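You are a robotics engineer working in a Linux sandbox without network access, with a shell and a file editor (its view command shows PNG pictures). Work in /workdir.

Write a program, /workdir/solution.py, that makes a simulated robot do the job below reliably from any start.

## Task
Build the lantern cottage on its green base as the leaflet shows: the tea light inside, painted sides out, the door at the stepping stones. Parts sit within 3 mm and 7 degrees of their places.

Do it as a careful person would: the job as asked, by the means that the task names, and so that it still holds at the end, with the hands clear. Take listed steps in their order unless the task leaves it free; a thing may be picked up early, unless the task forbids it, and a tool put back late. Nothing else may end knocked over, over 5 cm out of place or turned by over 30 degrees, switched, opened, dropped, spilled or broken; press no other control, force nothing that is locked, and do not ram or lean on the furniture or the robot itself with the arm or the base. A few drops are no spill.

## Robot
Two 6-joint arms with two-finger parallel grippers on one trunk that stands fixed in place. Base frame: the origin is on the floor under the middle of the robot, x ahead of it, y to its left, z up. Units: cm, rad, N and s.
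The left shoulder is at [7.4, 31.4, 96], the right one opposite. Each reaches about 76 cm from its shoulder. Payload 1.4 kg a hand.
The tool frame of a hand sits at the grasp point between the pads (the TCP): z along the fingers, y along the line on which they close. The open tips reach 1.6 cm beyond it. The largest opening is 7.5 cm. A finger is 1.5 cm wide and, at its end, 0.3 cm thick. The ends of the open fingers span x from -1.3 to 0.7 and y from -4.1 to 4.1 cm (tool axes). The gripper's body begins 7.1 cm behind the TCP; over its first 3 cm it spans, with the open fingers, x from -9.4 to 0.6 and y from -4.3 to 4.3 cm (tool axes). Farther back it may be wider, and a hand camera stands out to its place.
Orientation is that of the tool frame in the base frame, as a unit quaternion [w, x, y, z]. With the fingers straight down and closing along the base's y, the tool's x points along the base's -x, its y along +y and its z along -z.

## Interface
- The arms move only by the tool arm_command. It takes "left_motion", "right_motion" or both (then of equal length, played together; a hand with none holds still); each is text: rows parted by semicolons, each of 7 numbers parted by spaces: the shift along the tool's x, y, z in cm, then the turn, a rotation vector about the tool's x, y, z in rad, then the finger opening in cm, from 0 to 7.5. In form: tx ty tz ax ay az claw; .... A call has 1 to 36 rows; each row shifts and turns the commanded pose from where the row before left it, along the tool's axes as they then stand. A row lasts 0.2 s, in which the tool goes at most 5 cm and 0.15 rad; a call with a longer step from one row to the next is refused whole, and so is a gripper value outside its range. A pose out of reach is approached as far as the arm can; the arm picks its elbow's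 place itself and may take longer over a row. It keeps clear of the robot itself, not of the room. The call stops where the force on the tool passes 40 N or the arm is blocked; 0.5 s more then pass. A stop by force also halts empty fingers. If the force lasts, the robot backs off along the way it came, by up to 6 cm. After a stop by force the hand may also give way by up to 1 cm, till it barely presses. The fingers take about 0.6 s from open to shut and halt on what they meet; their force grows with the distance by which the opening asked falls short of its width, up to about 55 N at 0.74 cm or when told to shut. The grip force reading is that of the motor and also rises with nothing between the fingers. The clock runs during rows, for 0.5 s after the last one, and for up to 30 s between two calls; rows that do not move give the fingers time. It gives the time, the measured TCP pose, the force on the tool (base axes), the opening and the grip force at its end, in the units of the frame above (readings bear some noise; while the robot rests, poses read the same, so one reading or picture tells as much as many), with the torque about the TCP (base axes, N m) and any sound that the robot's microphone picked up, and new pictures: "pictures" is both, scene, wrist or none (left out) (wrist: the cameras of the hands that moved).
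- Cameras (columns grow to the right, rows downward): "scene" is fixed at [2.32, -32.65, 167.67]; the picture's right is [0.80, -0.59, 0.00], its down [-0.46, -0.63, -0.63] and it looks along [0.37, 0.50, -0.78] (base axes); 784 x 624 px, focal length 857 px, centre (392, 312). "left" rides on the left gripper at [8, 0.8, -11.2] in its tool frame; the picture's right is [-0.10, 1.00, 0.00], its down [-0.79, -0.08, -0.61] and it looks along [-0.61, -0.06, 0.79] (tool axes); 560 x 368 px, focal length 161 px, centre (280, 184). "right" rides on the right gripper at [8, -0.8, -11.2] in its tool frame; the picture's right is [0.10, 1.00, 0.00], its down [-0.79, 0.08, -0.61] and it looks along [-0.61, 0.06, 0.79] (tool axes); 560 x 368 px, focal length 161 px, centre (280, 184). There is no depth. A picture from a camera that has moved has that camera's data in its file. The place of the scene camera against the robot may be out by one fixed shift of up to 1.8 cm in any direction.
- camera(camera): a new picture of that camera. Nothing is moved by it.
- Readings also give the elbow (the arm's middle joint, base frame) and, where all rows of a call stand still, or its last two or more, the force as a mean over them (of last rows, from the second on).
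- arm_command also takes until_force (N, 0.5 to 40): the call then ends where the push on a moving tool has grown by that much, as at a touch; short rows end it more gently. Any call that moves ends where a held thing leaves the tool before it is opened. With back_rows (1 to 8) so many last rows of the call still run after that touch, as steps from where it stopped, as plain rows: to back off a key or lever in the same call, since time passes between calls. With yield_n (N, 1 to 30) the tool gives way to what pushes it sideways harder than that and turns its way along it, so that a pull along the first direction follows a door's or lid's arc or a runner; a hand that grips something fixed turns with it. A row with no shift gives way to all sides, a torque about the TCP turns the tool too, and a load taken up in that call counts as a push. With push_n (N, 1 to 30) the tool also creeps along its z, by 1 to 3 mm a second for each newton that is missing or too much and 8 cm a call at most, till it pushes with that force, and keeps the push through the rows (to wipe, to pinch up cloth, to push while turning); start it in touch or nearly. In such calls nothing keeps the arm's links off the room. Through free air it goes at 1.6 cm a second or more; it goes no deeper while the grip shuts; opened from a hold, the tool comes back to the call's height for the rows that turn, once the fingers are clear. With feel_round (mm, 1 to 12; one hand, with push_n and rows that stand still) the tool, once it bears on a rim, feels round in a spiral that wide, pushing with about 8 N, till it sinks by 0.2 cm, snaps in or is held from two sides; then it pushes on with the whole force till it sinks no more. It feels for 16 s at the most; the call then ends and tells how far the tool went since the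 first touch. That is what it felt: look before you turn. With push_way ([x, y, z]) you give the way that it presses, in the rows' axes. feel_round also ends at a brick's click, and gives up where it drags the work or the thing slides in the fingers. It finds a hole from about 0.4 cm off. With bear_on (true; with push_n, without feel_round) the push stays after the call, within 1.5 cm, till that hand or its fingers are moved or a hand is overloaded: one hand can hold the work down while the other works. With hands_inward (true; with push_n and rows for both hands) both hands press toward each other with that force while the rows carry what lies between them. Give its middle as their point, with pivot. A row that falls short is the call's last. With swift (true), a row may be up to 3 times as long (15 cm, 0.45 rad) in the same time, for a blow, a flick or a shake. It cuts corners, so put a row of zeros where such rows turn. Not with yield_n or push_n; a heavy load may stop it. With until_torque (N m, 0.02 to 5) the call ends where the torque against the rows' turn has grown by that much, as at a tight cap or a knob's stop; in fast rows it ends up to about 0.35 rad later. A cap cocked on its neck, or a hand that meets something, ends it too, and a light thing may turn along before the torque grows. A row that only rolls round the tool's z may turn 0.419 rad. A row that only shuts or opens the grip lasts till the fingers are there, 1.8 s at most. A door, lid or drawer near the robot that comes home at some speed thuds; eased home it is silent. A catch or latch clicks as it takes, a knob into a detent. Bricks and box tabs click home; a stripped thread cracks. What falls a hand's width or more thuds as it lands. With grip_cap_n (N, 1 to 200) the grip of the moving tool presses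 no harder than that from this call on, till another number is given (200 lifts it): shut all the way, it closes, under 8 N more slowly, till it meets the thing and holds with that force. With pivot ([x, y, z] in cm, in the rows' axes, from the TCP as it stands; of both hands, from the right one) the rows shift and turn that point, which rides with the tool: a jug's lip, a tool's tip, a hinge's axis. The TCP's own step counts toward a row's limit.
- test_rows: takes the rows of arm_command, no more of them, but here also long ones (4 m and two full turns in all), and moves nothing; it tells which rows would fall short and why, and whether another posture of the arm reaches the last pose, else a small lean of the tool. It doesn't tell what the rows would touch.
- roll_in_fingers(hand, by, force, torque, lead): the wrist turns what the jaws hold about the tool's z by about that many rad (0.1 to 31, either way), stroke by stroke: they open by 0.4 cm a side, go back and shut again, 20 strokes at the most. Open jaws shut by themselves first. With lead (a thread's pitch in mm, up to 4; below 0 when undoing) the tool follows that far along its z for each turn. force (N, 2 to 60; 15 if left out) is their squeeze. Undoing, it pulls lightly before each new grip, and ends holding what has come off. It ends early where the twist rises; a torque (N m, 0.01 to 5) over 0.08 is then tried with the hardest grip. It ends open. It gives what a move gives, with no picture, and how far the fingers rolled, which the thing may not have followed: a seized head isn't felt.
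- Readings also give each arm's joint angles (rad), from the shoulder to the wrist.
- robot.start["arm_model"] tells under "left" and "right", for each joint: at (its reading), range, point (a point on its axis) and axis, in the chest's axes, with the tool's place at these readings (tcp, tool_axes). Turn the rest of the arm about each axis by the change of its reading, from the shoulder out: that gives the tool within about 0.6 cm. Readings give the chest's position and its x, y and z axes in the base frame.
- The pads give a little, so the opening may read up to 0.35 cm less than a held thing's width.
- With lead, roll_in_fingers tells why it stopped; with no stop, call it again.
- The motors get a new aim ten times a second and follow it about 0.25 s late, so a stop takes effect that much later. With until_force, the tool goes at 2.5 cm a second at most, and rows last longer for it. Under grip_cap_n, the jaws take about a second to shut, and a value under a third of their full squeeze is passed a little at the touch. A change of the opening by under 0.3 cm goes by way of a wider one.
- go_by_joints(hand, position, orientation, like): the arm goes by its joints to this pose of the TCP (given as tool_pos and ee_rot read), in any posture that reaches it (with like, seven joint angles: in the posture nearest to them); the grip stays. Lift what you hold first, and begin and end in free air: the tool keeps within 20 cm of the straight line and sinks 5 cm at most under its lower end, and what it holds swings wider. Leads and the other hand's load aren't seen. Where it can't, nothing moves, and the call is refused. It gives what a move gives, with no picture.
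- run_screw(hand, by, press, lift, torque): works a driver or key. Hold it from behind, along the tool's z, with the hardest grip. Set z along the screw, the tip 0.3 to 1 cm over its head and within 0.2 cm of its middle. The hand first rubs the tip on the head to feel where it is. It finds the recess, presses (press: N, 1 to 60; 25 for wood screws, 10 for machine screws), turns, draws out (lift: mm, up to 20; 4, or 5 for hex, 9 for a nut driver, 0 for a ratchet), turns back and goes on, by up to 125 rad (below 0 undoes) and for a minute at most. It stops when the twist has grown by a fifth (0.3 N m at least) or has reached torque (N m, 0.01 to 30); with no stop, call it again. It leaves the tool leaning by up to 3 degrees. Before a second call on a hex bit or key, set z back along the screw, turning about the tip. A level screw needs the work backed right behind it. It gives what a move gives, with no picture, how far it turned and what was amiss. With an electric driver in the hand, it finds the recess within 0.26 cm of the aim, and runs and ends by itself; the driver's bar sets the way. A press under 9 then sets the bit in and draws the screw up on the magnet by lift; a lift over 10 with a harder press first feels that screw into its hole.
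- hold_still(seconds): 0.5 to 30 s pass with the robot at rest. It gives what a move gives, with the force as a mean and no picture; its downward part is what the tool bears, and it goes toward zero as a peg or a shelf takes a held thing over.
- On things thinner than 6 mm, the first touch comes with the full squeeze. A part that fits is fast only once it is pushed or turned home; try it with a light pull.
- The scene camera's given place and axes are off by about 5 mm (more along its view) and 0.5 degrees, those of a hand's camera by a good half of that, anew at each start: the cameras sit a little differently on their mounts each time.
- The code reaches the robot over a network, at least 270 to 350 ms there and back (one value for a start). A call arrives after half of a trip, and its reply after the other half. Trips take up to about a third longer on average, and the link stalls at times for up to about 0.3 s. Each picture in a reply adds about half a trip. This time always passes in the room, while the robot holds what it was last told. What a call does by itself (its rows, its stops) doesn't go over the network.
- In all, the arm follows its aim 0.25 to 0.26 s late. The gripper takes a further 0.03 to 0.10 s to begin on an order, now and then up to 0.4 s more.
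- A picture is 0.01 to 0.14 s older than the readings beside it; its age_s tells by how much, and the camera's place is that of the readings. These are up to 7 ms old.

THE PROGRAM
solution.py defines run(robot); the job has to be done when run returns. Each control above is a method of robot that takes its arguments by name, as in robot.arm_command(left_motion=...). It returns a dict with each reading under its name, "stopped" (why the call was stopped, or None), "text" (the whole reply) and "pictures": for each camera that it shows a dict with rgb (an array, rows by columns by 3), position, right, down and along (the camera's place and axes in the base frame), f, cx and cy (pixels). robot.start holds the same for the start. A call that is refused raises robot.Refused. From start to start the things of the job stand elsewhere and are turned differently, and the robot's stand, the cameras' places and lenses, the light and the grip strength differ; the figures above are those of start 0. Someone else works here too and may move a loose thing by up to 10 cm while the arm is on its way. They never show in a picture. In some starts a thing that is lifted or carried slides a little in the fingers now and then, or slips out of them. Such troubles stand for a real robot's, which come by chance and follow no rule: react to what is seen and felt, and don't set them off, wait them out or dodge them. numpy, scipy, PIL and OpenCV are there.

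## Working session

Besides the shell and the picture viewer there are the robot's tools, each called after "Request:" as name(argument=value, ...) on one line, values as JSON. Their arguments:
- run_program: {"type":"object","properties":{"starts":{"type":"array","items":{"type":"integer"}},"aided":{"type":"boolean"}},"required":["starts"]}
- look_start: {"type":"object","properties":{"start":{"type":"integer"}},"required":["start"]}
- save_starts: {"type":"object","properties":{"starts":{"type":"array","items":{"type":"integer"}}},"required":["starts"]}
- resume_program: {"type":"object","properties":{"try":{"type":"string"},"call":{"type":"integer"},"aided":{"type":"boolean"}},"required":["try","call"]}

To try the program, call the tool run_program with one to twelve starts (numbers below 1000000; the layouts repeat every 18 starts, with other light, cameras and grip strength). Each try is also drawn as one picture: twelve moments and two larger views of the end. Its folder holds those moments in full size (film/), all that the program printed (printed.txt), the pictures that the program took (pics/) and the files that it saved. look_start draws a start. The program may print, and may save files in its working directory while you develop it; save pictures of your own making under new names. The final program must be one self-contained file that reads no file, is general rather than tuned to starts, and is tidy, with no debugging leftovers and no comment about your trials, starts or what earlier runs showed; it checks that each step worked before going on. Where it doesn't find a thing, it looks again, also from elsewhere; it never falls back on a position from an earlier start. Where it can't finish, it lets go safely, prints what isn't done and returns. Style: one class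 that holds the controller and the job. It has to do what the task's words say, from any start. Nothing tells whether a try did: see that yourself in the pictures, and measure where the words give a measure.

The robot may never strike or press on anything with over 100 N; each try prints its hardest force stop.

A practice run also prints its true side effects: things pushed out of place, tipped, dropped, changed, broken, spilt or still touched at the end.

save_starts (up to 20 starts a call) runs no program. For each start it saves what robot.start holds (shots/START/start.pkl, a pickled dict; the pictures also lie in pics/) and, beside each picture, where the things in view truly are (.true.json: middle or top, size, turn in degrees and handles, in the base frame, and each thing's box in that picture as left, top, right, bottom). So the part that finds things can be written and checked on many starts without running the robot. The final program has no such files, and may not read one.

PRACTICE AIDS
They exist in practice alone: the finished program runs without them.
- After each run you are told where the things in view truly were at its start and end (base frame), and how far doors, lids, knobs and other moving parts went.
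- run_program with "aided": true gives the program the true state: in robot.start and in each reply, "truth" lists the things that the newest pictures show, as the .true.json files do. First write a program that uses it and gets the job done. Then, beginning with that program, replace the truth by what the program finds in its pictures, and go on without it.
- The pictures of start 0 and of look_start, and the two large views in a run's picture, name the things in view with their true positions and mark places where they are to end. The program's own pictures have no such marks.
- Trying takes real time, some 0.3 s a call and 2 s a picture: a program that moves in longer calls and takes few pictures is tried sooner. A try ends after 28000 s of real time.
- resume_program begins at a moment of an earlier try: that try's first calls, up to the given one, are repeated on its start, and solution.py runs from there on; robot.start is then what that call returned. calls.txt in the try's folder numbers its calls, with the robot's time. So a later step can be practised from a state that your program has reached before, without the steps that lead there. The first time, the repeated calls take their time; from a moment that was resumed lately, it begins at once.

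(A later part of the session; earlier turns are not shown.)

```bash
cd /workdir && sed -n 1,480p src/c_job.py
```

```text
# ---------------------------------------------------------------- how a hand differs from its reading

def error_kernel(hand, first, second):
    """Covariance between the hand's errors at two stacks of read poses."""
    def causes(poses):
        """What shifts of the base and the tool, and turns of the joints and the tool, do to the hand."""
        _, pitch, swing, _ = links(hand, solve(hand, poses)[0])
        effect = np.zeros((len(poses), 6, 12))
        effect[:, :3, :3], effect[:, :3, 3:6] = 0.4 * np.eye(3), 0.2 * poses[:, :3, :3]
        effect[:, 3:, 6] = 2 * DEG * UP
        effect[:, 3:, 7], effect[:, 3:, 8] = 3 * DEG * pitch[:, :3, 1], 3 * DEG * swing[:, :3, 0]
        effect[:, 3:, 9:] = poses[:, :3, :3] * np.array([1, 1, 3]) * DEG
        return effect.reshape(-1, 12)

    apart = (size(first[:, None, :3, 3] - second[:, :3, 3]) / 20)**2
    apart += (3 - np.einsum("aij,bij->ab", first[:, :3, :3], second[:, :3, :3])) / 1.2**2
    return (causes(first) @ causes(second).T + np.kron(np.exp(-apart / 2), spread(0.25, 0.25, 0.25, 0.7, 0.7, 0.7))
            + np.kron(np.exp(-apart * 15), spread(0.06, 0.06, 0.06, 0.2, 0.2, 0.2)))


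def paced(poses, stride, angle):
    """The poses with straight steps between them."""
    steps = [poses[0]]
    for start, end in zip(poses, poses[1:]):
        way = offset(start, end)
        count = int(max(size(way[:3]) / stride, size(way[3:]) / angle)) + 1
        steps += [nudge(start, way * (i + 1) / count) for i in range(count)]
    return np.array(steps)


def ease(count):
    """Shares of a way, one for each row, that start and end gently."""
    share = np.arange(1, count + 1) / count
    return share - np.sin(2 * np.pi * share) / (4 * np.pi)


# ---------------------------------------------------------------- the parts and their ways into the house

def attitudes(shape, tips, yaws):
    """Poses in which a thing may rest on the table: a row of yaws for each tip about its x and y."""
    tipped = np.array([turn("x", x * DEG) @ turn("y", y * DEG) for x, y in tips])
    tipped[:, 2, 3] = TABLE - carry(tipped, shape.points)[..., 2].min(1)
    return turn("z", np.array(yaws) * DEG) @ tipped[:, None]


def grasp_list(spots, yaws, tilts, reaches=0.0):
    """Tool poses that put spots of a part between the pads, each some reach beyond the TCP.

    It costs to hold the part steeply, off centre or by the very tips.
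    """
    spots = np.c_[spots, np.broadcast_to(reaches, len(spots))]
    x, y, z, reach, yaw, tilt = np.array([(*spot, yaw, tilt) for spot, yaw, tilt in product(spots, yaws, tilts)]).T
    return Record(poses=pointing(x, y, z, yaw * DEG, tilt * DEG) @ shift(z=-reach),
                  costs=((tilt - 15) / 35)**2 + (np.hypot(x, y) / 1.5)**2 + (reach - reach.min())**2)


def gives(leans=(0,), twists=(0,), axis="x", height=0.0):
    """Small turns that a part can make where it stands as the fingers shut, with their costs."""
    lean, twist = np.array(list(product(leans, twists)), float).T
    return Record(poses=about((0, 0, height), turn(axis, lean * DEG) @ turn("z", twist * DEG)),
                  costs=(lean / 6.5)**2 + (twist / 13)**2)


def way_in(seat, rows, corner=(0, 0), tips=(0, 0, 0), kept=0.0, brace=None):
    """The poses by which a part is led to a seat, tipped so that one corner of its foot goes first.

    A row holds the corner's offsets along x and y, away from the part's middle, and its height.
    The part hovers at the first row and is checked at the next two. The others sink the corner and
    press it against the sides that guide it. There the part is righted, but for a share of its
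    lean that is kept, and braced by the last row's offsets unless others are given.
    """
    out, (*press, low) = np.sign(corner), rows[-1]
    brace = np.array(brace or press)

    def pose(x, y, z, shares=(1, 1, 1)):
        tilt, lean, twist = np.multiply(tips, shares) * (out[0], -out[1], out.prod()) * DEG
        tipped = turn("z", twist) @ turn("y", tilt) @ turn("x", lean)
        return seat @ shift(*out * (x, y), z) @ about((*corner, 0), tipped)

    hover, stage, start, *catch = (pose(*row) for row in rows)
    righting = [pose(*0.9 * brace, low - 0.05, (0, 1, 1)), pose(*0.6 * brace, low - 0.25, (0, kept, 0))]
    return Record(seat=seat, hover=hover, stage=stage, start=start, catch=np.array(catch), righting=np.array(righting),
                  end=pose(*0.1 * brace, -0.3, (0, kept, 0)), corner=np.array([[*corner, 0.0]]),
                  sides=out * np.sign(press), cost=(2.5 * kept)**2)


def way_onto_peg(yaw, x, y):
    """A way for the chimney; it had better press the roof toward the door, where that has less play."""
    way = way_in(shift(0, 3.59, 7.79) @ turn("z", yaw * DEG), CHIMNEY_ROWS, (0.66 * x, 0.66 * y), (9, 9, 0))
    return altered(way, cost=3.0 * (way.seat[1, :2] @ way.sides > 0))


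def origin(way):
    """The pose in whose axes a way is given: that of its carrier, or the robot's base."""
    return where(way.carrier) if way.carrier else np.eye(4)


GABLE_ROWS = [(-1.2, -1.2, 4), (-0.9, -0.9, 1.9), (-0.6, -0.6, 1.2), (-0.4, -0.4, 0.5), (0.55, 0.55, 0.35)]
WALL_ROWS = [(-1.6, -1.2, 4), (-1.2, -0.9, 1.9), (-0.7, -0.6, 1.2),
             (-0.6, -0.4, 0.5), (-0.45, 0.7, 0.45), (0.45, 0.7, 0.3)]
DOOR_ROWS = [(-0.7, 1.6, 4), (-0.7, 1.1, 2), (-0.6, 0.55, 1.4),
             (-0.5, -0.55, 1.1), (-0.4, -0.55, 0.4), (0.55, -0.45, 0.3)]
LIGHT_ROWS = [(-1.2, 0, 4), (-1.0, 0, 1.9), (-0.7, 0, 1.2), (-0.45, 0, 0.45), (0.55, 0, 0.3)]
CHIMNEY_ROWS = [(0.7, 0.7, 4), (0.6, 0.6, 2.2), (0.4, 0.4, 1.5), (0.25, 0.25, 0.85), (-0.35, -0.35, 0.65)]
ROOF_ROWS = [(0, 0, 4), (0, 0, 2), (0, 0, 1.1), (0, 0, 0.3)]
TABLE_ROWS = [(0, 0, 4), (0, 0, 1.5), (0, 0, 0.6), (0, 0, 0.3)]

SIGNS = (-1, 1)
KEPT = (0, 0.4, 0.56)  # a gable might not fall back upright from the last of these leans
TILTS = range(-40, 71, 10)
SQUARE = range(0, 360, 90)
ALL_ROUND = range(0, 360, 15)

# What is known of a kind of thing:
#   yaws, tips      the attitudes in which it is searched for
#   twins           the yaws in which it looks nearly the same
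#   leans           how far it may tip over in a slot
#   width, opening  its width between the pads, and how far they open for it
#   carrier, depth  what its seat is on, and how deep the seat is
#   cover           the later part that shuts it in
THING = Record(yaws=ALL_ROUND, tips=[(0, 0)], twins=[0], leans=[], carrier=None, cover=None)
PANEL = altered(THING, width=1.2, carrier="base", depth=0.8, cover="roof", twins=[0, 180],
                leans=[-20, -10, 10, 20], tips=[(0, 0), (90, 0), (-90, 0), (0, 90), (0, -90)])
GABLE = altered(PANEL, opening=5, gives=gives((0, -5, 5, -10, 10)),
                grasps=grasp_list([(0, 0, 8.3), (0, 0, 7.2), (-1.5, 0, 6.9), (1.5, 0, 6.9)], (0, 180), TILTS))
WALL = altered(PANEL, opening=4.5, gives=gives((0, -5, 5, -10, 10, -14, 14)),
               grasps=grasp_list([(x, 0, 4.9) for x in (-1.2, 0, 1.2)], (0, 180), TILTS))
WALL_KINDS = [altered(WALL, ways=[way_in(shift(3.8 * x, 0, FLOOR) @ turn("z", x * np.pi / 2), WALL_ROWS,
                                         (3.75 * x, 0.6 * y), (-0.7, 10, 0), kept)
                                  for y, kept in product(SIGNS, KEPT)])
              for x in SIGNS]
KINDS = {
    "base": THING,
    "stand": THING,
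    "leaflet": altered(THING, yaws=range(-120, -59, 6)),
    "tea light": altered(
        THING, width=3.8, opening=7, carrier="base", depth=0.8, cover="window gable", gives=gives(),
        yaws=range(0, 360, 60), tips=[(0, 0), (90, 0)], twins=range(0, 360, 2),
        grasps=grasp_list([(0, 0, 1.5), (0, 0, 1.7)], range(0, 360, 20), range(0, 61, 10), 1.0),
        ways=[way_in(shift(z=FLOOR) @ turn("z", yaw * DEG), LIGHT_ROWS, (1.9, 0), (10, 0, 0))
              for yaw in range(0, 360, 30)]),
    "window gable": altered(
        GABLE, ways=[way_in(shift(0, 4.39, FLOOR) @ turn("z", np.pi), GABLE_ROWS,
                            (4.4 * x, 0.6 * y), (3.5, 10, 1.5), kept)
                     for x, y, kept in product(SIGNS, SIGNS, KEPT[:2])]),
    "door gable": altered(
        GABLE, ways=[way_in(shift(0, -4.39, FLOOR), DOOR_ROWS, (4.4 * x, -0.6), (3.5, 10, 0), kept, (0.55, 0.2))
                     for x, kept in product(SIGNS, KEPT[:2])]),
    "wall": WALL_KINDS[0],
    "roof": altered(
        THING, width=1.34, opening=4.5, carrier="base", depth=0.62, tips=[(0, 0), (90, 0), (-90, 0)],
        twins=[0, 180], gives=gives((0, -9, 9, -18, 18), (0, -15, 15, -25, 25), "y", 7),
        grasps=grasp_list([(0, y, 7.95) for y in (-1.5, 0, 1.5)], (90, 270), TILTS),
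        ways=[altered(way_in(shift(0, y, 5.75), ROOF_ROWS), cost=2 * abs(y)) for y in (0.04, 0.2, -0.13)]),
    "chimney": altered(
        THING, width=2.33, opening=5, carrier="roof", depth=1.1, gives=gives(twists=(0, -10, 10, -20, 20, -30, 30)),
        yaws=range(0, 180, 36), tips=[(0, 0), (90, 0)], twins=SQUARE,
        grasps=grasp_list([(0, 0, 2.0), (0, 0, 2.4), (0, 0, 1.7)], SQUARE, [*range(-20, 51, 10), 53], (0, 0, 1.8)),
        ways=[way_onto_peg(*choice) for choice in product(SQUARE, SIGNS, SIGNS)]),
}
STEPS = [["tea light"], ["window gable"], ["first wall", "second wall"], ["door gable"], ["roof"], ["chimney"]]
ORDER = sum(STEPS, [])

# How far a thing may have strayed between two pictures.
ON_TABLE = spread(0.3, 0.3, 0.001, 0.002, 0.002, 2)
IN_PLACE = spread(0.1, 0.1, 0.02, 0.5, 0.5, 0.5)
LEANING = spread(0.1, 0.1, 0.05, 2, 2, 0.5)
LET_GO = spread(0.3, 0.3, 0.3, 3, 3, 3)
IN_FINGERS = spread(0.04, 0.03, 0.04, 0.3, 0.4, 0.3)
JUST_TAKEN = spread(0.12, 0.03, 0.15, 0.3, 0.7, 0.3)
SLID = spread(0.13, 0.03, 0.13, 0.3, 4, 0.3)
PUSHED = spread(0.5, 0.03, 0.5, 0.3, 8, 0.3)
IN_PADS = np.array([1, 0, 1, 0, 1, 0])  # the ways in which a thing can move between the pads

PARK = {hand: pointing(26, 36 * side, 98, 0.2 * side) for hand, side in SIDE.items()}
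LOOKOUTS = [(hand, pointing(x, y * side, z, yaw * side, tilt))
            for pair in (((32, 22, 98, -0.2, 0.25), (48, 16, 100, -0.1, 0.5)),
                         ((42, 34, 96, 0, 0.35), (36, 2, 96, -0.5, 0.3)))
            for hand, side in SIDE.items() for x, y, z, yaw, tilt in pair]


def kit():
    """The things of the job, none of them found yet."""
    def thing(name, kind, parent=None, y=0.0):
        pose = shift(0, y, 0.7 if parent else TABLE)
        things[name] = frame(name, pose, parent, MODELS[kind], kind=KINDS[kind],
                             known=False, placed=False, aside=False, failures=0, tried=[], rest=None)
        things[name].lost = not parent
        expect(things[name], pose, IN_PLACE if parent else ON_TABLE)
        return things[name]

    things = {}
    thing("base", "base")
    thing("leaflet", "leaflet")
    for gable, wall in (("window gable", "first wall"), ("door gable", "second wall")):
        stand = thing(gable + "'s stand", "stand")
        thing(gable, gable, stand, 3.5)
        thing(wall, "wall", stand, -3.5)
    things["second wall"].kind = WALL_KINDS[1]
    for name in ("roof", "tea light", "chimney"):
        thing(name, name)
    return things


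def doubtful(item, seen):
    """Whether too little of a thing's edges was found; paper and what stands in the house show theirs poorly."""
    if item.placed or item.name == "leaflet":
        return seen.length > 60 and seen.share < 0.25
    return seen.length > 14 and seen.share < 0.42


class Setback(Exception):
    """A step did not work out."""


class CottageBuilder:
    """Moves the arms, keeps track of the things and builds the cottage."""

    def __init__(self, robot):
        self.robot = robot
        self.random = np.random.default_rng(0)
        self.things = kit()
        self.table = np.array([(18.0, -60.0), (88.0, 70.0)])  # two of its corners, generous until it is seen
        self.command = {hand: read_pose(robot.start, hand) for hand in SIDE}
        self.opening = dict.fromkeys(SIDE, OPEN)
        self.errors = {hand: [] for hand in SIDE}  # read poses, with the nudges to the poses that pictures showed
        self.sag = dict.fromkeys(SIDE, np.zeros(6))  # what has to be added to an aim for the hand to get there
        self.bare_sag = dict(self.sag)  # the same without a load
        self.margin = dict.fromkeys(SIDE, 0.0)  # more room for an arm that has touched something
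        self.leaning = False
        self.future = {}  # parts as they will stand later, while a plan looks ahead
        self.tools, self.mounts, self.cameras, self.grips, self.aims = {}, {}, {}, {}, {}
        self.reply = robot.start
        for hand, reading in self.command.items():
            self.grips[hand] = frame(hand + " grip", np.eye(4))
            self.mounts[hand] = inverse(reading) @ camera_pose(robot.start["pictures"][hand])
            self.cameras[hand] = frame(hand + " camera", self.mounts[hand])
            expect(self.cameras[hand], self.mounts[hand], spread(0.3, 0.3, 0.3, 0.3, 0.3, 0.3))
        self.take(robot.start)

    # ------------------------------------------------------------ where the hands truly are

    def expected_error(self, hand, readings):
        """The nudges from read poses to the true ones, and the covariance of the first."""
        own = error_kernel(hand, readings[:1], readings[:1])
        if not self.errors[hand]:
            return np.zeros((len(readings), 6)), own
        known, errors = map(np.array, zip(*self.errors[hand][-40:]))
        age = np.arange(len(known))[::-1]
        noise = np.kron(np.diag(np.minimum(1 + 3 * age**2, 40)), spread(0.015, 0.015, 0.015, 0.05, 0.05, 0.05))
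        cross = error_kernel(hand, known, readings)
        gain = np.linalg.solve(error_kernel(hand, known, known) + noise, np.c_[errors.ravel(), cross[:, :6]])
        return (gain[:, 0] @ cross).reshape(-1, 6), own - cross[:, :6].T @ gain[:, 1:]

    def readings_for(self, hand, poses, rounds=3):
        """What the hand will read when it truly is at these poses."""
        readings = poses
        for _ in range(rounds):
            readings = nudge(poses, -self.expected_error(hand, readings)[0])
        return readings

    def note(self, hand, reading):
        """Sets up a new frame for a hand from its read pose."""
        error, cov = self.expected_error(hand, reading[None])
        tool = frame(hand, reading, shape=hand_model(self.reply[hand + "_gripper_width"]), reading=reading)
        expect(tool, nudge(reading, error[0]), cov + spread(0.15, 0.15, 0.15, 0.5, 0.5, 0.5))
        self.tools[hand] = self.grips[hand].parent = tool
        self.cameras[hand] = altered(self.cameras[hand], parent=tool)

    def take(self, reply):
        self.reply = reply
        for hand in SIDE:
            self.note(hand, read_pose(reply, hand))

    def load(self, hand):
        """The part that a hand holds, if any."""
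        return next((item for item in self.things.values() if item.parent is self.grips[hand]), None)

    def grasp_on(self, part):
        """The tool's pose on the part that it holds."""
        return inverse(part.parent.pose @ part.pose)

    # ------------------------------------------------------------ room to move

    def room(self, hand, poses, opening, load=None, without=None):
        """The least gap between the arm, with its load, and everything else."""
        balls = hand_balls(opening)
        if load:
            balls = np.r_[balls, np.pad(carry(inverse(self.grasp_on(load)), load.shape.outline), ((0, 0), (0, 1)))]
        middles, radii = arm_balls(hand, solve(hand, poses)[0])
        points = np.concatenate([carry(poses, balls[:, :3]), middles], -2)
        radii = np.r_[balls[:, 3], radii + self.margin[hand]]
        x, y, z = np.moveaxis(points, -1, 0)
        gap = np.minimum(z - TABLE, self.table[:, 1].max() - y)
        for item in {**self.things, **self.future}.values():
            if item.known and item is not without and not rides_on(item, self.tools[hand]):
                gap = np.minimum(gap, distance(item.shape, where(item), points, 8))
        from_trunk = np.maximum(x - 16, z - 104) - radii
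        return np.minimum(gap - radii, 5 * from_trunk).min(-1)

    def route(self, hand, goal):
        """Joint angles of the corners of a short and roomy way to a pose."""
        ends = np.array([self.tools[hand].pose, goal])
        opening, load = self.opening[hand], self.load(hand)
        tightest = self.room(hand, ends, opening, load).min()
        least = min(0.6 * tightest, tightest - 0.2, 1.2)
        joints = solve(hand, ends)[0]
        share = np.clip(self.random.uniform(-0.6, 1.6, (700, 1)), 0, 1)
        drift = self.random.normal(0, 1, (700, 6)) * (5, 5, 4, 0.1, 0.1, 0.15) + (-4, 0, 5, 0, 0, 0)
        drift *= self.random.uniform(0.2, 1.8, (700, 1))
        vias = nudge(links(hand, joints[0] + share * (joints[1] - joints[0]))[3], drift)
        vias = vias[solve(hand, self.readings_for(hand, vias, 1))[1] > 2]
        vias = vias[self.room(hand, vias, opening, load) > 2][:80]
        joints = np.r_[joints, solve(hand, vias)[0]]
        lengths = size((joints[:, None] - joints) * (45, 35, 35, 22, 18, 10))
        costs, tested = lengths + 3, set()
        while True:
            total, before = dijkstra(costs, indices=1, return_predecessors=True)
            if not total[0] < 1e5:
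                raise Setback(f"no free way for the {hand} hand")
            way = [0]
            while way[-1] != 1:
                way.append(before[way[-1]])
            fresh = {(min(leg), max(leg)) for leg in zip(way, way[1:])} - tested
            if not fresh:
                return joints[way]
            tested |= fresh
            for a, b in fresh:
                poses = links(hand, np.linspace(joints[a], joints[b], int(lengths[a, b]) + 3))[3]
                room = self.room(hand, poses, opening, load)
                costs[a, b] += (np.maximum(3.5 - room, 0)**3).sum() + 1e5 * (room.min() < least)
                costs[b, a] = costs[a, b]

    def standoff(self, hand, pose, opening):
        """A pose nearby with the fingers clear of the part, from which they can slide straight onto it."""
        back, up = lattice(np.arange(0, 7.1, 1), np.arange(0, 6.1, 1.5)).T
        shares = np.array([1, 0.7, 0.45, 0.2])[:, None]
        poses = shift(z=shares * up) @ pose @ shift(z=-shares * back)
        room = self.room(hand, poses, opening)
        slack = solve(hand, self.readings_for(hand, poses[0], 1))[1]
        costs = 5 * np.maximum(2.6 - room[0], 0)**2 + 10 * np.maximum(1 - room.min(0), 0)**2
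        costs += np.maximum(3 - slack, 0)**2 + 50 * (slack < 0.5) + 0.1 * back + 0.15 * up
        return poses[0, costs.argmin()]

    # ------------------------------------------------------------ moving

    def play(self, hand, commands):
        """Sends commanded poses as rows, and checks that they ran and that the load is still held."""
        for first in range(0, len(commands), 36):
            rows, pose = [], self.command[hand]
            for command in commands[first:first + 36]:
                row = between(pose, command)
                row = np.r_[row[:3].round(2), row[3:].round(4)]
                rows.append(" ".join(f"{value:.4f}" for value in (*row, self.opening[hand])))
                pose = pose @ step(row)
            self.take(self.robot.arm_command(**{hand + "_motion": "; ".join(rows)}))
            text, load = self.reply["text"], self.load(hand)
            short = self.reply["stopped"] or "out of reach" in text
            self.command[hand] = nudge(self.tools[hand].reading, self.sag[hand]) if short else pose
            if load and self.reply[hand + "_gripper_width"] < 0.6 * load.kind.width:
                self.unload(hand, load)
                load.lost = True
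                raise Setback(f"the {load.name} slipped out of the fingers")
            if "leant on" in text and not self.leaning:
                self.margin[hand] += 1
            self.leaning, was_leaning = "leant on" in text, self.leaning
            if short or (self.leaning and not was_leaning):
                raise Setback(f"the {hand} arm didn't get through")

    def unload(self, hand, part):
        """Takes a part to be out of the hand, at the place that it last left or came to."""
        part.parent, pose = part.rest
        part.aside, self.sag[hand] = False, self.bare_sag[hand]
        expect(part, pose, IN_PLACE if part.parent else ON_TABLE)

    def drive(self, hand, readings, free=True):
        """Goes from the first read pose through the others, making up for the arm's sag and friction.

        What the hand misses the last one by in free air tells more about its sag.
        """
        joints = solve(hand, nudge(readings, self.sag[hand]))[0]
        leads = JOINT_FRICTION * np.clip(np.diff(joints, axis=0) / (0.02 * DEG), -1, 1)
        self.aims[hand] = readings[-1]
        self.play(hand, paced([self.command[hand], *links(hand, joints[1:] + leads)[3]], 4.5, 0.14)[1:])
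        if free:
            miss, most = offset(self.tools[hand].reading, readings[-1]), np.repeat([0.5, DEG], 3)
            self.sag[hand] = self.sag[hand] + 0.6 * np.clip(miss, -most, most)

    def travel(self, hand, goal, opening=None):
        """Goes to a pose by a free way, with the other hand parked."""
        if goal is not PARK[hand]:
            self.park(OTHER[hand])
        if opening is not None:
            self.opening[hand] = opening
        corners = self.route(hand, goal)
        readings = [self.tools[hand].reading]
        for a, b in zip(corners, corners[1:]):
            steps = links(hand, np.linspace(a, b, 21))[3]
            steps = between(steps[:-1], steps[1:])
            count = int(20 * max(size(steps[:, :3]).max() / 2.6, size(steps[:, 3:]).max() / 0.085)) + 2
            readings += list(self.readings_for(hand, links(hand, a + ease(count)[:, None] * (b - a))[3]))
        self.drive(hand, np.array(readings))

    def park(self, hand):
        if size(self.tools[hand].pose[:3, 3] - PARK[hand][:3, 3]) > 6:
            self.travel(hand, PARK[hand])

    def glide(self, hand, goal, pace=0.7):
        """Goes straight to a pose through free air."""
        self.drive(hand, paced([self.tools[hand].reading, *self.readings_for(hand, goal[None])], pace, 0.08 * pace))

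    def press(self, hand, goals):
        """Aims slowly through poses from the last aim, while what the hand holds may rub on things."""
        readings = self.readings_for(hand, np.reshape(goals, (-1, 4, 4)))
        self.drive(hand, paced([self.aims[hand], *readings], 0.22, 0.02), free=False)

    def aim(self, hand, goal, tolerance, crowded=True):
        """Brings the hand to a pose that is worked out anew from each picture; tells whether it got there."""
        for _ in range(4):
            self.glide(hand, goal(), 0.3 if crowded else 0.7)
            self.look(hand, crowded=crowded)
            miss = size(offset(self.tools[hand].pose, goal()) * (1, 1, 0.5, 4, 4, 4))
            if miss < tolerance or (crowded and miss > 1):
                break
        return miss < tolerance + 0.3

    def set_fingers(self, hand, opening):
        """Opens or shuts the fingers; returns the width that they come to."""
        self.opening[hand] = opening
        self.play(hand, [self.command[hand]])
        return self.reply[hand + "_gripper_width"]

    # ------------------------------------------------------------ looking

    def view(self, hand):
        """Takes a picture with a hand's camera."""
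        picture = self.robot.camera(camera=hand)["pictures"][hand]
        self.note(hand, camera_pose(picture) @ inverse(self.mounts[hand]))
        hands = list(self.tools.values())
        return view_of(picture, self.cameras[hand], hands=hands, bodies=hands, tool=self.tools[hand])

    def stage(self, views, sought=None):
        """Puts the things whose places are known into the views, and returns them."""
        things = [item for item in self.things.values()
                  if not missing(item) or item is sought or (rides_on(item, sought) and not item.lost)]
        for view in views:
            view.bodies, view.table = view.hands + things, self.table
        return things

    def places(self, margin):
        """Points on the table, at least that far from its edge."""
        grid = lattice(np.arange(15.0, 90), np.arange(-60.0, 75))
        return grid[inside(self.table, grid) > margin]

    def find(self, item, views, reach=np.inf, fallen=False):
        """Searches the views for a thing on the table, with what stands on it; tells how well it was seen."""
        members = [other for other in self.stage(views, item) if rides_on(other, item)]
        before, last = altered(item), where(item)
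        places = self.places(1)
        places = places[size(places - last[:2, 3]) < reach]
        kind, item.parent, best = item.kind, None, None
        tips = kind.tips if fallen else kind.tips[:1]
        guesses = search(views, item, attitudes(item.shape, tips, kind.yaws), places)
        for guess in guesses + [before.prior] * (item.known and not before.parent):
            expect(item, guess, spread(3, 3, 2, 4, 4, 10) if item.name == "base" else spread(2, 2, 0.2, 1, 1, 10))
            seen = fit(views, [item], members, WIDE if item.shape.radius > 10 else NEAR).values()
            merit = sum(one.length * (one.share - 0.6) for one in seen) - 1.5
            sound = all(one.share > 0.5 for one in seen if one.length > 30)
            if sound and any(shows(view, item) for view in views) and merit > (best.merit if best else 0):
                twins = turn("z", np.array(kind.twins if item.known else [0]) * DEG)
                twin = twins[np.einsum("aij,ij->a", (item.pose @ twins)[:, :3, :3], last[:3, :3]).argmax()]
                level = nudge(guess, offset(guess, item.pose) * (1, 1, 0, 0, 0, 1))
                best = Record(merit=merit, pose=item.pose @ twin, level=level @ twin)
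        if best:
            expect(item, best.level, ON_TABLE)
            item.pose, item.lost, item.placed = best.pose, False, False
            for member in members:
                member.known = True
```

```bash
cd /workdir && sed -n 480,960p src/c_job.py
```

```text
                member.known = True
        else:
            vars(item).update(vars(before))
        return best

    def follow(self, item, views):
        """Fits a thing that may not be quite where it was, along with the hands; tells whether that went well."""
        things, tools = self.stage(views, item), [view.tool for view in views]
        before = [altered(one) for one in (item, *tools)]
        for stages in (NEAR, WIDE) if item.parent else (NEAR,):
            expect(item, item.pose, LET_GO if item.parent else 9 * ON_TABLE)
            seen = fit(views, [item, *tools], things, stages)
            members = [seen[one.name] for one in things if rides_on(one, item)]
            if any(one.length > 14 and one.share > 0.62 for one in members):
                expect(item, item.pose, IN_PLACE if item.parent else ON_TABLE)
                item.lost = False
                self.judge(item)
                return True
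            if stages is NEAR:
                lost = item.lost or doubtful(item, seen[item.name])
            for one, old in zip((item, *tools), before):
                vars(one).update(vars(old))
        item.lost, item.placed = lost, item.placed and not lost
        return False

    def seat_of(self, part):
        """The way whose seat the part's foot is down in, if any."""
        kind = part.kind
        if kind.carrier and not missing(part) and not missing(self.things[kind.carrier]):
            pose = inverse(where(self.things[kind.carrier])) @ where(part)
            way = min(kind.ways, key=lambda way: size(between(way.seat, pose)[3:]) + way.cost)
            foot = part.shape.points[part.shape.points[:, 2] < 0.1]
            moves = carry(inverse(way.seat) @ pose, foot) - foot
            if moves[:, 2].max() < 0.7 * kind.depth and size(moves[:, :2].mean(0)) < 0.45 and size(moves).max() < 1:
                return way
        return None

    def judge(self, part):
        """Notes whether a part stands upright in its seat."""
        way = self.seat_of(part)
        part.placed = bool(way) and where(part)[2, 2] > np.cos(5 * DEG)
        if part.placed:
            part.parent = self.things[part.kind.carrier]
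            expect(part, way.seat, IN_PLACE)

    def shut_in(self, item):
        """Whether a part is in its place behind a later one, so that it can't have moved."""
        return item.placed and item.kind.cover and self.things[item.kind.cover].placed

    def review(self, item, views, urgent):
        """Looks for a thing where it was, then around there, and if it is urgent, on the whole table."""
        was_lost = item.lost
        if not item.known:
            self.find(item, views)
        elif not self.follow(item, views):
            if not item.parent and (urgent or item.lost and not was_lost):
                self.find(item, views, 13)
            if item.lost and urgent:
                self.find(item, views, fallen=True)

    def examine(self, views, wanted=None, crowded=False):
        """Corrects the poses of the hands and the things by the views; tells how well each thing was seen."""
        tools = [view.tool for view in views]
        held = self.load(tools[-1].name)
        urgent = [item.name for item in lineage(wanted)] if wanted else []
        starts = [tool.pose for tool in tools]
        for stages in (WIDE if np.trace(tools[0].cov[3:, 3:]) > (2.5 * DEG)**2 else NEAR, WIDE):
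            marks = [item for item in self.stage(views) if item is not held and item is not wanted]
            for tool, start in zip(tools, starts):
                tool.pose = start
            seen = fit(views, tools, marks, stages)
            strays = [item.name for item in marks if seen[item.name].length > 14 and seen[item.name].share < 0.42]
            if len(strays) < sum(one.length > 14 for one in seen.values()) / 2 or stages is WIDE:
                break
        for item in self.things.values():
            may_lean = item.kind.leans and item.parent and (item.placed or item is wanted) and not self.shut_in(item)
            if wanted and may_lean and not missing(item):
                self.check_turns(item, views, turn("x", np.array(item.kind.leans) * DEG), LEANING, NEAR)
            unsure = item.lost or item.name in urgent or (item.name in strays and not self.shut_in(item))
            if unsure and not (item.parent and missing(item.parent)):
                self.review(item, views, item.name in urgent)
        if held and not crowded:
            self.check_grip(held, views)
        elif not held and wanted is self.things["roof"] and not missing(wanted):
            self.check_turns(wanted, views, [turn("z", np.pi)], IN_PLACE, FINE)
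        things = self.stage(views)
        free = [item for item in things if not any(item.parent is grip for grip in self.grips.values())]
        seen = fit(views, tools + free + ([held.parent] if held else []), things, FINE)
        for item in free:
            if not item.placed:
                item.prior = item.pose
        for tool in tools:
            self.errors[tool.name].append((tool.reading, offset(tool.reading, tool.pose)))
        return seen

    def check_turns(self, part, views, turns, cov, stages):
        """Turns a part's model if its edges clearly show it so: a panel leaning, or the peg at the roof's far end."""
        self.stage(views)
        before = altered(part)
        expect(part, before.pose, IN_PLACE)
        best = Record(votes=fit(views, [part], [part], FINE)[part.name].votes + 1, pose=None)
        for change in turns:
            expect(part, before.pose @ change, cov)
            votes = fit(views, [part], [part], stages)[part.name].votes
            if votes > best.votes:
                best = Record(votes=votes, pose=part.pose, prior=before.prior @ change)
        vars(part).update(vars(before))
        if best.pose is not None:
            part.pose, part.prior = best.pose, best.prior
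            self.judge(part)

    def check_grip(self, part, views):
        """Finds how the part lies between the pads: as before, slid down by its weight, or pushed any way."""
        grip, best = part.parent, None
        self.stage(views)
        prior, fresh = grip.prior, grip.cov[0, 0] > IN_FINGERS[0, 0] * 2
        down = np.r_[-(prior @ part.pose)[:3, 2], 0, 0, 0] * IN_PADS
        sliding = SLID + np.outer(down, down) * 0.3**2
        guesses = [(0, 0, JUST_TAKEN if fresh else IN_FINGERS, FINE, 0), (0, 0, PUSHED, WIDE, 5)]
        guesses += [(0.4, angle, sliding, NEAR, 1.5) for angle in (0, -5, 5)]
        guesses += [(sunk, 0, sliding, NEAR, 4) for sunk in (1.3, 2.2, 3.1)]
        for sunk, angle, cov, stages, cost in guesses:
            expect(grip, nudge(prior, sunk * down), cov)
            grip.pose = grip.pose @ turn("y", angle * DEG)
            seen = fit(views, [grip], [part], stages)[part.name]
            moved = between(grip.prior, grip.pose)
            merit = 4 * seen.votes + sum(colour_gain(view, part, prior) for view in views) / 100
            merit -= cost + moved @ np.linalg.solve(grip.cov, moved) / 2
            if not best or merit > best.merit:
                best = Record(merit=merit, pose=grip.pose, slid=fresh or cost > 0)
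        expect(grip, step(between(np.eye(4), best.pose) * IN_PADS) if best.slid else prior, IN_FINGERS)
        grip.pose = best.pose

    def look(self, hand, wanted=None, crowded=False):
        """Takes and uses a picture; where it is crowded around a held part, that is taken not to have slid."""
        return self.examine([self.view(hand)], wanted, crowded)

    def survey(self):
        """Finds the base from both hands, which ties their views together, and then the other things."""
        base, views, sightings = self.things["base"], [], []
        for hand, pose in LOOKOUTS:
            self.travel(hand, pose)
            views.append(self.view(hand))
            self.cameras[hand].prior = self.cameras[hand].pose
            self.stage(views)
            fit(views[-1:], [self.cameras[hand]], [self.tools[hand]], NEAR)
            best = self.find(base, views[-1:])
            if best and best.merit > 15:
                sightings.append((best, views[-1]))
            if len(views) % 4 == 0 and len({view.tool.name for _, view in sightings}) == 2:
                break
        if not sightings:
            raise Setback("the base was not found")
        surest = max((best for best, _ in sightings), key=lambda best: best.merit)
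        expect(base, surest.level, 100 * ON_TABLE)
        sightings = [(best, view) for best, view in sightings if size(offset(best.pose, surest.pose)[3:]) < 0.4]
        for best, view in sightings:
            view.tool.pose = base.pose @ inverse(best.pose) @ view.tool.pose
        views = [view for _, view in sightings]
        self.stage(views)
        fit(views, [base] + [view.tool for view in views], [base], FINE)
        expect(base, base.pose, 0.1 * ON_TABLE)
        top = np.concatenate([table_top(view, base.pose[:2, 3]) for view in views])
        self.table = np.array([top.min(0), top.max(0)])
        self.examine(views)
        self.take(self.reply)

    def seek(self, item):
        """Looks for a lost thing from one place after another, the nearest first."""
        best_spot = where(item)[:2, 3] - (10, 0)
        for hand, pose in sorted(LOOKOUTS, key=lambda lookout: size(lookout[1][:2, 3] - best_spot)):
            if missing(item):
                self.travel(hand, pose)
                self.look(hand, item)
        if missing(item):
            raise Setback(f"the {item.name} was not found")

    # ------------------------------------------------------------ choosing how to hold and carry a part

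    def strain(self, hand, poses, opening, part):
        """What it costs to work at these poses, for reach and for room."""
        cost = np.full(poses.shape[:-2], 200.0)
        worth = solve(hand, poses)[1] > -1.5
        if worth.any():
            readings = self.readings_for(hand, poses[worth], 1)
            slack = np.minimum(solve(hand, readings)[1], solve(hand, shift(z=3.5) @ readings)[1] + 1)
            room = self.room(hand, poses[worth], opening, without=part)
            cost[worth] = (0.15 * np.maximum(6 - slack, 0)**2 + 8 * np.maximum(2 - slack, 0)**2 + 100 * (slack < 0.5)
                           + 4 * np.maximum(1.2 - room, 0)**2 + 100 * (room < 0.1))
        return cost

    def taking(self, hand, part, poses, grasps):
        """The costs of taking a part that stands at these poses, by pose, give and grasp."""
        kind = part.kind
        turns = kind.gives.poses if poses.ndim == 2 else kind.gives.poses[:1]
        tools = poses[..., None, None, :, :] @ turns[:, None] @ grasps
        return self.strain(hand, tools, kind.opening, part) + kind.gives.costs[:len(turns), None]

    def putting(self, hand, part, ways, grasps):
        """The costs of leading a part along these ways, by way and grasp."""
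        poses = np.array([origin(way) @ [way.start, shift(z=0.3) @ way.righting[0], shift(z=0.3) @ way.end]
                          for way in ways])
        strains = self.strain(hand, poses[:, :, None] @ grasps, part.kind.width + 1.5, part)
        return strains.max(1) + np.array([way.cost for way in ways])[:, None]

    def seats(self, part):
        """The ways to the part's seat; those that it has failed on cost a little more."""
        carrier = self.future.get(part.kind.carrier, self.things[part.kind.carrier])
        return [altered(way, carrier=carrier, index=i, cost=way.cost + 0.7 * part.tried.count(i))
                for i, way in enumerate(part.kind.ways)]

    def outlook(self, part, poses):
        """What it will cost to bring a part from these poses to its seat, once the steps before it are done."""
        for name in ORDER[:ORDER.index(part.name)]:
            item = self.things[name]
            self.future[name] = altered(item, parent=self.things["base"], pose=item.kind.ways[0].seat, known=True)
        grasps, costs = part.kind.grasps, np.full(len(poses), np.inf)
        for hand in SIDE:
            onward = self.putting(hand, part, self.seats(part), grasps.poses).min(0) + grasps.costs
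            good = np.argsort(onward)[:max(12, 200 // len(poses))]
            taking = self.taking(hand, part, poses, grasps.poses[good])[:, 0]
            costs = np.minimum(costs, (taking + onward[good]).min(1))
        self.future.clear()
        return costs

    def stopovers(self, part):
        """Ways to free places on the table, each with the cost of getting on from there with a new grasp."""
        reach = size(part.shape.points[:, :2]).max()
        places = self.places(reach)
        places = np.pad(places[places[:, 0] < 62], ((0, 0), (0, 1)), constant_values=TABLE)
        gaps = inside(self.table, places[:, :2]) - reach + 0.5
        for item in self.things.values():
            if item.known and item is not part:
                gaps = np.minimum(gaps, distance(item.shape, where(item), places + UP, 20) - reach)
        free = self.random.choice(np.flatnonzero(gaps >= min(0.5, gaps.max())), 500)
        poses = shift(*places[free].T) @ turn("z", self.random.uniform(0, 2 * np.pi, len(free)))
        costs = np.minimum(self.outlook(part, poses), 60) + np.maximum(2.5 - gaps[free], 0)**4
        return [altered(way_in(poses[i], TABLE_ROWS), carrier=None, index=None, cost=costs[i] + 5)
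                for i in np.argsort(costs)[:200]]

    def plan(self, part):
        """The cheapest hand, grasp and way that take a part to its seat, if need be by a stop on the table.

        A grasp with which the part has failed to go in several times is rather given up.
        """
        kind, offers, toll = part.kind, [], 0
        for hand in SIDE:
            if part.parent is self.grips[hand]:
                offers = [Record(hand=hand, grasps=self.grasp_on(part)[None], costs=np.zeros(1), gives=[np.eye(4)])]
                toll = 40 * (part.failures > 2)
                break
            costs = self.taking(hand, part, where(part), kind.grasps.poses) + kind.grasps.costs
            costs += self.random.uniform(0, 1.5 * part.failures, costs.shape[1])
            good = np.argsort(costs.min(0))[:60]
            offers.append(Record(hand=hand, grasps=kind.grasps.poses[good], costs=costs.min(0)[good],
                                 gives=kind.gives.poses[costs.argmin(0)[good]]))
        best = Record(cost=np.inf)
        for list_ways, count, more in ((self.seats, None, toll), (self.stopovers, 15, 0))[part.aside:]:
            if best.cost > 7:
                ways = list_ways(part)
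                for offer in offers:
                    costs = self.putting(offer.hand, part, ways, offer.grasps[:count]) + offer.costs[:count] + more
                    way, grasp = np.unravel_index(costs.argmin(), costs.shape)
                    if costs[way, grasp] < best.cost:
                        best = Record(cost=costs[way, grasp], hand=offer.hand, grasp=offer.grasps[grasp],
                                      give=offer.gives[grasp], way=ways[way], part=part)
        return best

    def plan_walls(self, walls):
        """Shares the two seats out between the walls, and gives the plan for the one that is easier."""
        choices = []
        for kinds in permutations(WALL_KINDS):
            walls[0].kind, walls[1].kind = kinds
            choices.append((kinds, [self.plan(wall) for wall in walls]))
        kinds, plans = min(choices, key=lambda choice: sum(plan.cost for plan in choice[1]))
        walls[0].kind, walls[1].kind = kinds
        return min(plans, key=lambda plan: plan.cost)

    # ------------------------------------------------------------ taking and placing

    def pick(self, part, plan):
        """Takes a part; lifts it clear, unless it only leans in its seat and can be righted there."""
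        hand, kind, planned, seat = plan.hand, part.kind, where(part), self.seat_of(part)

        def goal():
            if part.placed or size(offset(planned, where(part)) * (1, 1, 1, 8, 8, 8)) > 2:
                raise Setback(f"the {part.name} is not where it was")
            return where(part) @ plan.give @ plan.grasp

        def astride():
            """Nearly the goal, but more evenly around the part, which gives only when the fingers shut."""
            return nudge(goal(), offset(goal(), where(part) @ plan.grasp) * (0.6, 0.6, 0.6, 0, 0, 0))

        part.failures += 1
        self.travel(hand, self.standoff(hand, astride(), kind.opening), kind.opening)
        self.look(hand, part)
        if missing(part):
            raise Setback(f"the {part.name} is not to be seen")
        there = self.aim(hand, lambda: astride() @ shift(z=-0.8), 0.7) and self.aim(hand, goal, 0.3)
        if not there or abs(self.set_fingers(hand, 0) - kind.width) > 0.45:
            raise Setback(f"the fingers missed the {part.name}")
        in_fingers, stood = between(self.tools[hand].pose, goal()) * IN_PADS, where(part) @ plan.give
        self.bare_sag[hand] = self.sag[hand]
        part.rest = part.parent, part.pose if part.parent else part.prior
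        part.parent, part.pose, part.failures, part.lost = self.grips[hand], inverse(plan.grasp), 0, False
        expect(part.parent, step(in_fingers), JUST_TAKEN)
        if seat and self.settle(hand, part, altered(seat, carrier=self.things[kind.carrier])):
            return
        self.lift(hand, stood[:3, 2] if stood[2, 2] > 0.8 else UP)
        if size(part.parent.pose[:3, 3] - in_fingers[:3]) > 0.7:
            self.press(hand, shift(z=-0.2) @ stood @ self.grasp_on(part))
            self.let_go(hand, part)
            raise Setback(f"the {part.name} slid down as it was lifted")

    def lift(self, hand, way=UP):
        self.glide(hand, shift(*3.5 * way) @ self.tools[hand].pose)
        self.look(hand)

    def let_go(self, hand, part):
        """Opens the fingers as far as there is room, draws them off and looks at the part."""
        width, pose = part.kind.width, self.tools[hand].pose
        opening = next((width + more for more in (3, 2.2) if self.room(hand, pose, width + more) > 0.7), width + 1.5)
        self.unload(hand, part)
        self.judge(part)
        self.set_fingers(hand, opening)
        self.glide(hand, self.standoff(hand, pose, opening))
        self.look(hand, part)

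    def tool_poses(self, part, way, poses):
        """Where the hand must be for its part to be at these poses of a way."""
        if way.carrier and missing(way.carrier):
            raise Setback(f"the {way.carrier.name} is not where it was")
        return origin(way) @ poses @ self.grasp_on(part)

    def lead_in(self, hand, part, way):
        """Slides the part's low corner against the sides that guide it and rights it; tells whether it caught.

        Where the corner is short of a side the hand aims farther, but not so far as to drag the house along.
        """
        self.press(hand, self.tool_poses(part, way, way.catch))
        for _ in range(4):
            self.look(hand, crowded=True)
            seat = where(way.carrier) @ way.seat
            miss = (carry(inverse(seat) @ where(part), way.corner) - way.corner)[0]
            lag = (offset(self.tools[hand].reading, self.aims[hand])[:3] @ seat[:3, :3])[:2]
            beyond, below = way.sides * miss[:2], part.kind.depth - miss[2]
            short = np.where(way.sides, beyond, -np.abs(miss[:2])) < (-0.3 if below > 0.35 else -0.2)
            stuck = short & (np.abs(lag) > 1.1)
            if beyond.max() > 0.45:
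                return False
            if below > 0.1 and (short == stuck).all():
                self.press(hand, self.tool_poses(part, way, way.righting))
                return True
            push = np.clip(lag + short * (0.2 * way.sides - miss[:2]), -1.3, 1.3) - lag
            push = np.r_[push, 0.25 if stuck.any() else 0.08 if short.any() else -0.25]
            farther = shift(*seat[:3, :3] @ push) @ self.aims[hand]
            self.drive(hand, paced([self.aims[hand], farther], 0.2, 1), free=False)
        return False

    def place(self, part, plan):
        """Leads the held part along its way and lets go if it went in or stands on the table; else lifts it."""
        hand, way, guided = plan.hand, plan.way, plan.way.sides.any()
        part.failures += 1
        part.tried.append(way.index)
        self.travel(hand, self.tool_poses(part, way, way.hover))
        part.rest = way.carrier, way.seat
        self.look(hand, self.things["base"] if way.carrier else None)
        tolerance = 0.3 if guided or not way.carrier else 0.13
        free = (self.aim(hand, lambda: self.tool_poses(part, way, way.stage), 0.35, crowded=False)
                and self.aim(hand, lambda: self.tool_poses(part, way, way.start), tolerance))
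        if not free and not way.carrier:
            self.let_go(hand, part)
        elif not free or (guided and not self.lead_in(hand, part, way)) or not self.settle(hand, part, way):
            self.press(hand, self.tools[hand].pose)
            self.lift(hand)

    def settle(self, hand, part, way):
        """Presses the held part home, and lets go if it is down; tells whether it did."""
        self.press(hand, self.tool_poses(part, way, way.end))
        self.look(hand, crowded=True)
        if way.carrier and not self.seat_of(part):
            return False
        part.rest = way.carrier, way.seat
        self.let_go(hand, part)
        return True

    # ------------------------------------------------------------ the job

    def due(self):
        """The parts of the first step that isn't done."""
        steps = ([self.things[name] for name in names if not self.things[name].placed] for names in STEPS)
        return next((parts for parts in steps if parts), [])

    def advance(self, parts):
        """Does the next thing toward getting one of these parts into the house, or setting another aside."""
        held = self.load("left") or self.load("right")
        if held:
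            held.aside = not any(part is held for part in parts)
        parts = [held] if held else [item for item in self.things.values() if item.aside] or parts
        for item in [self.things["base"], self.things[parts[0].kind.carrier]] + parts:
            if missing(item):
                return self.seek(item)
        plan = self.plan_walls(parts) if len(parts) == 2 else self.plan(parts[0])
        if plan.cost > 90:
            plan.part.aside = False
            raise Setback(f"the {plan.part.name} is out of reach")
        if held:
            self.place(held, plan)
        else:
            self.pick(plan.part, plan)

    def back_off(self):
        """Draws each hand clear of whatever it is near."""
        for hand in SIDE:
            load = self.load(hand)
            if not load and self.opening[hand] == 0:
                self.set_fingers(hand, min(self.reply[hand + "_gripper_width"] + 2.5, OPEN))
            pose = self.tools[hand].pose
            if self.room(hand, pose, self.opening[hand], load) < 1.2:
                self.glide(hand, shift(z=3) @ pose if load else self.standoff(hand, pose, self.opening[hand]))
                self.look(hand)

    def attempt(self, action, *arguments):
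        """Does something, and backs off if that goes wrong; tells whether it worked."""
        try:
            action(*arguments)
            return True
        except (Setback, ValueError, self.robot.Refused) as setback:
            print(f"Setback: {setback}.")
            if action != self.back_off:
                self.attempt(self.back_off)
            return False

    def prepare(self):
        """Looks for what the survey missed; marks the chimney to be moved first if the house would hem it in."""
        for item in self.things.values():
            if not item.known:
                self.attempt(self.seek, item)
        chimney = self.things["chimney"]
        chimney.aside = chimney.known and bool(self.outlook(chimney, where(chimney)[None])[0] > 20)

    def build(self):
        """Does the job as far as it can be done, sets down what is still held and parks the hands."""
        if any(self.attempt(self.survey) for _ in range(2)):
            self.attempt(self.prepare)
            setbacks = 0
            for _ in range(80):
                if self.due() and setbacks < 15:
                    setbacks += not self.attempt(self.advance, self.due())
        for _ in range(4):
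            if self.load("left") or self.load("right"):
                self.attempt(self.advance, [])
        for hand in (*SIDE, *SIDE):
            self.attempt(self.park, hand)
        left = [name for name in ORDER if not self.things[name].placed]
        print("Not in place: " + ", ".join(left) + "." if left else "The cottage is built.")


def run(robot):
    CottageBuilder(robot).build()
```

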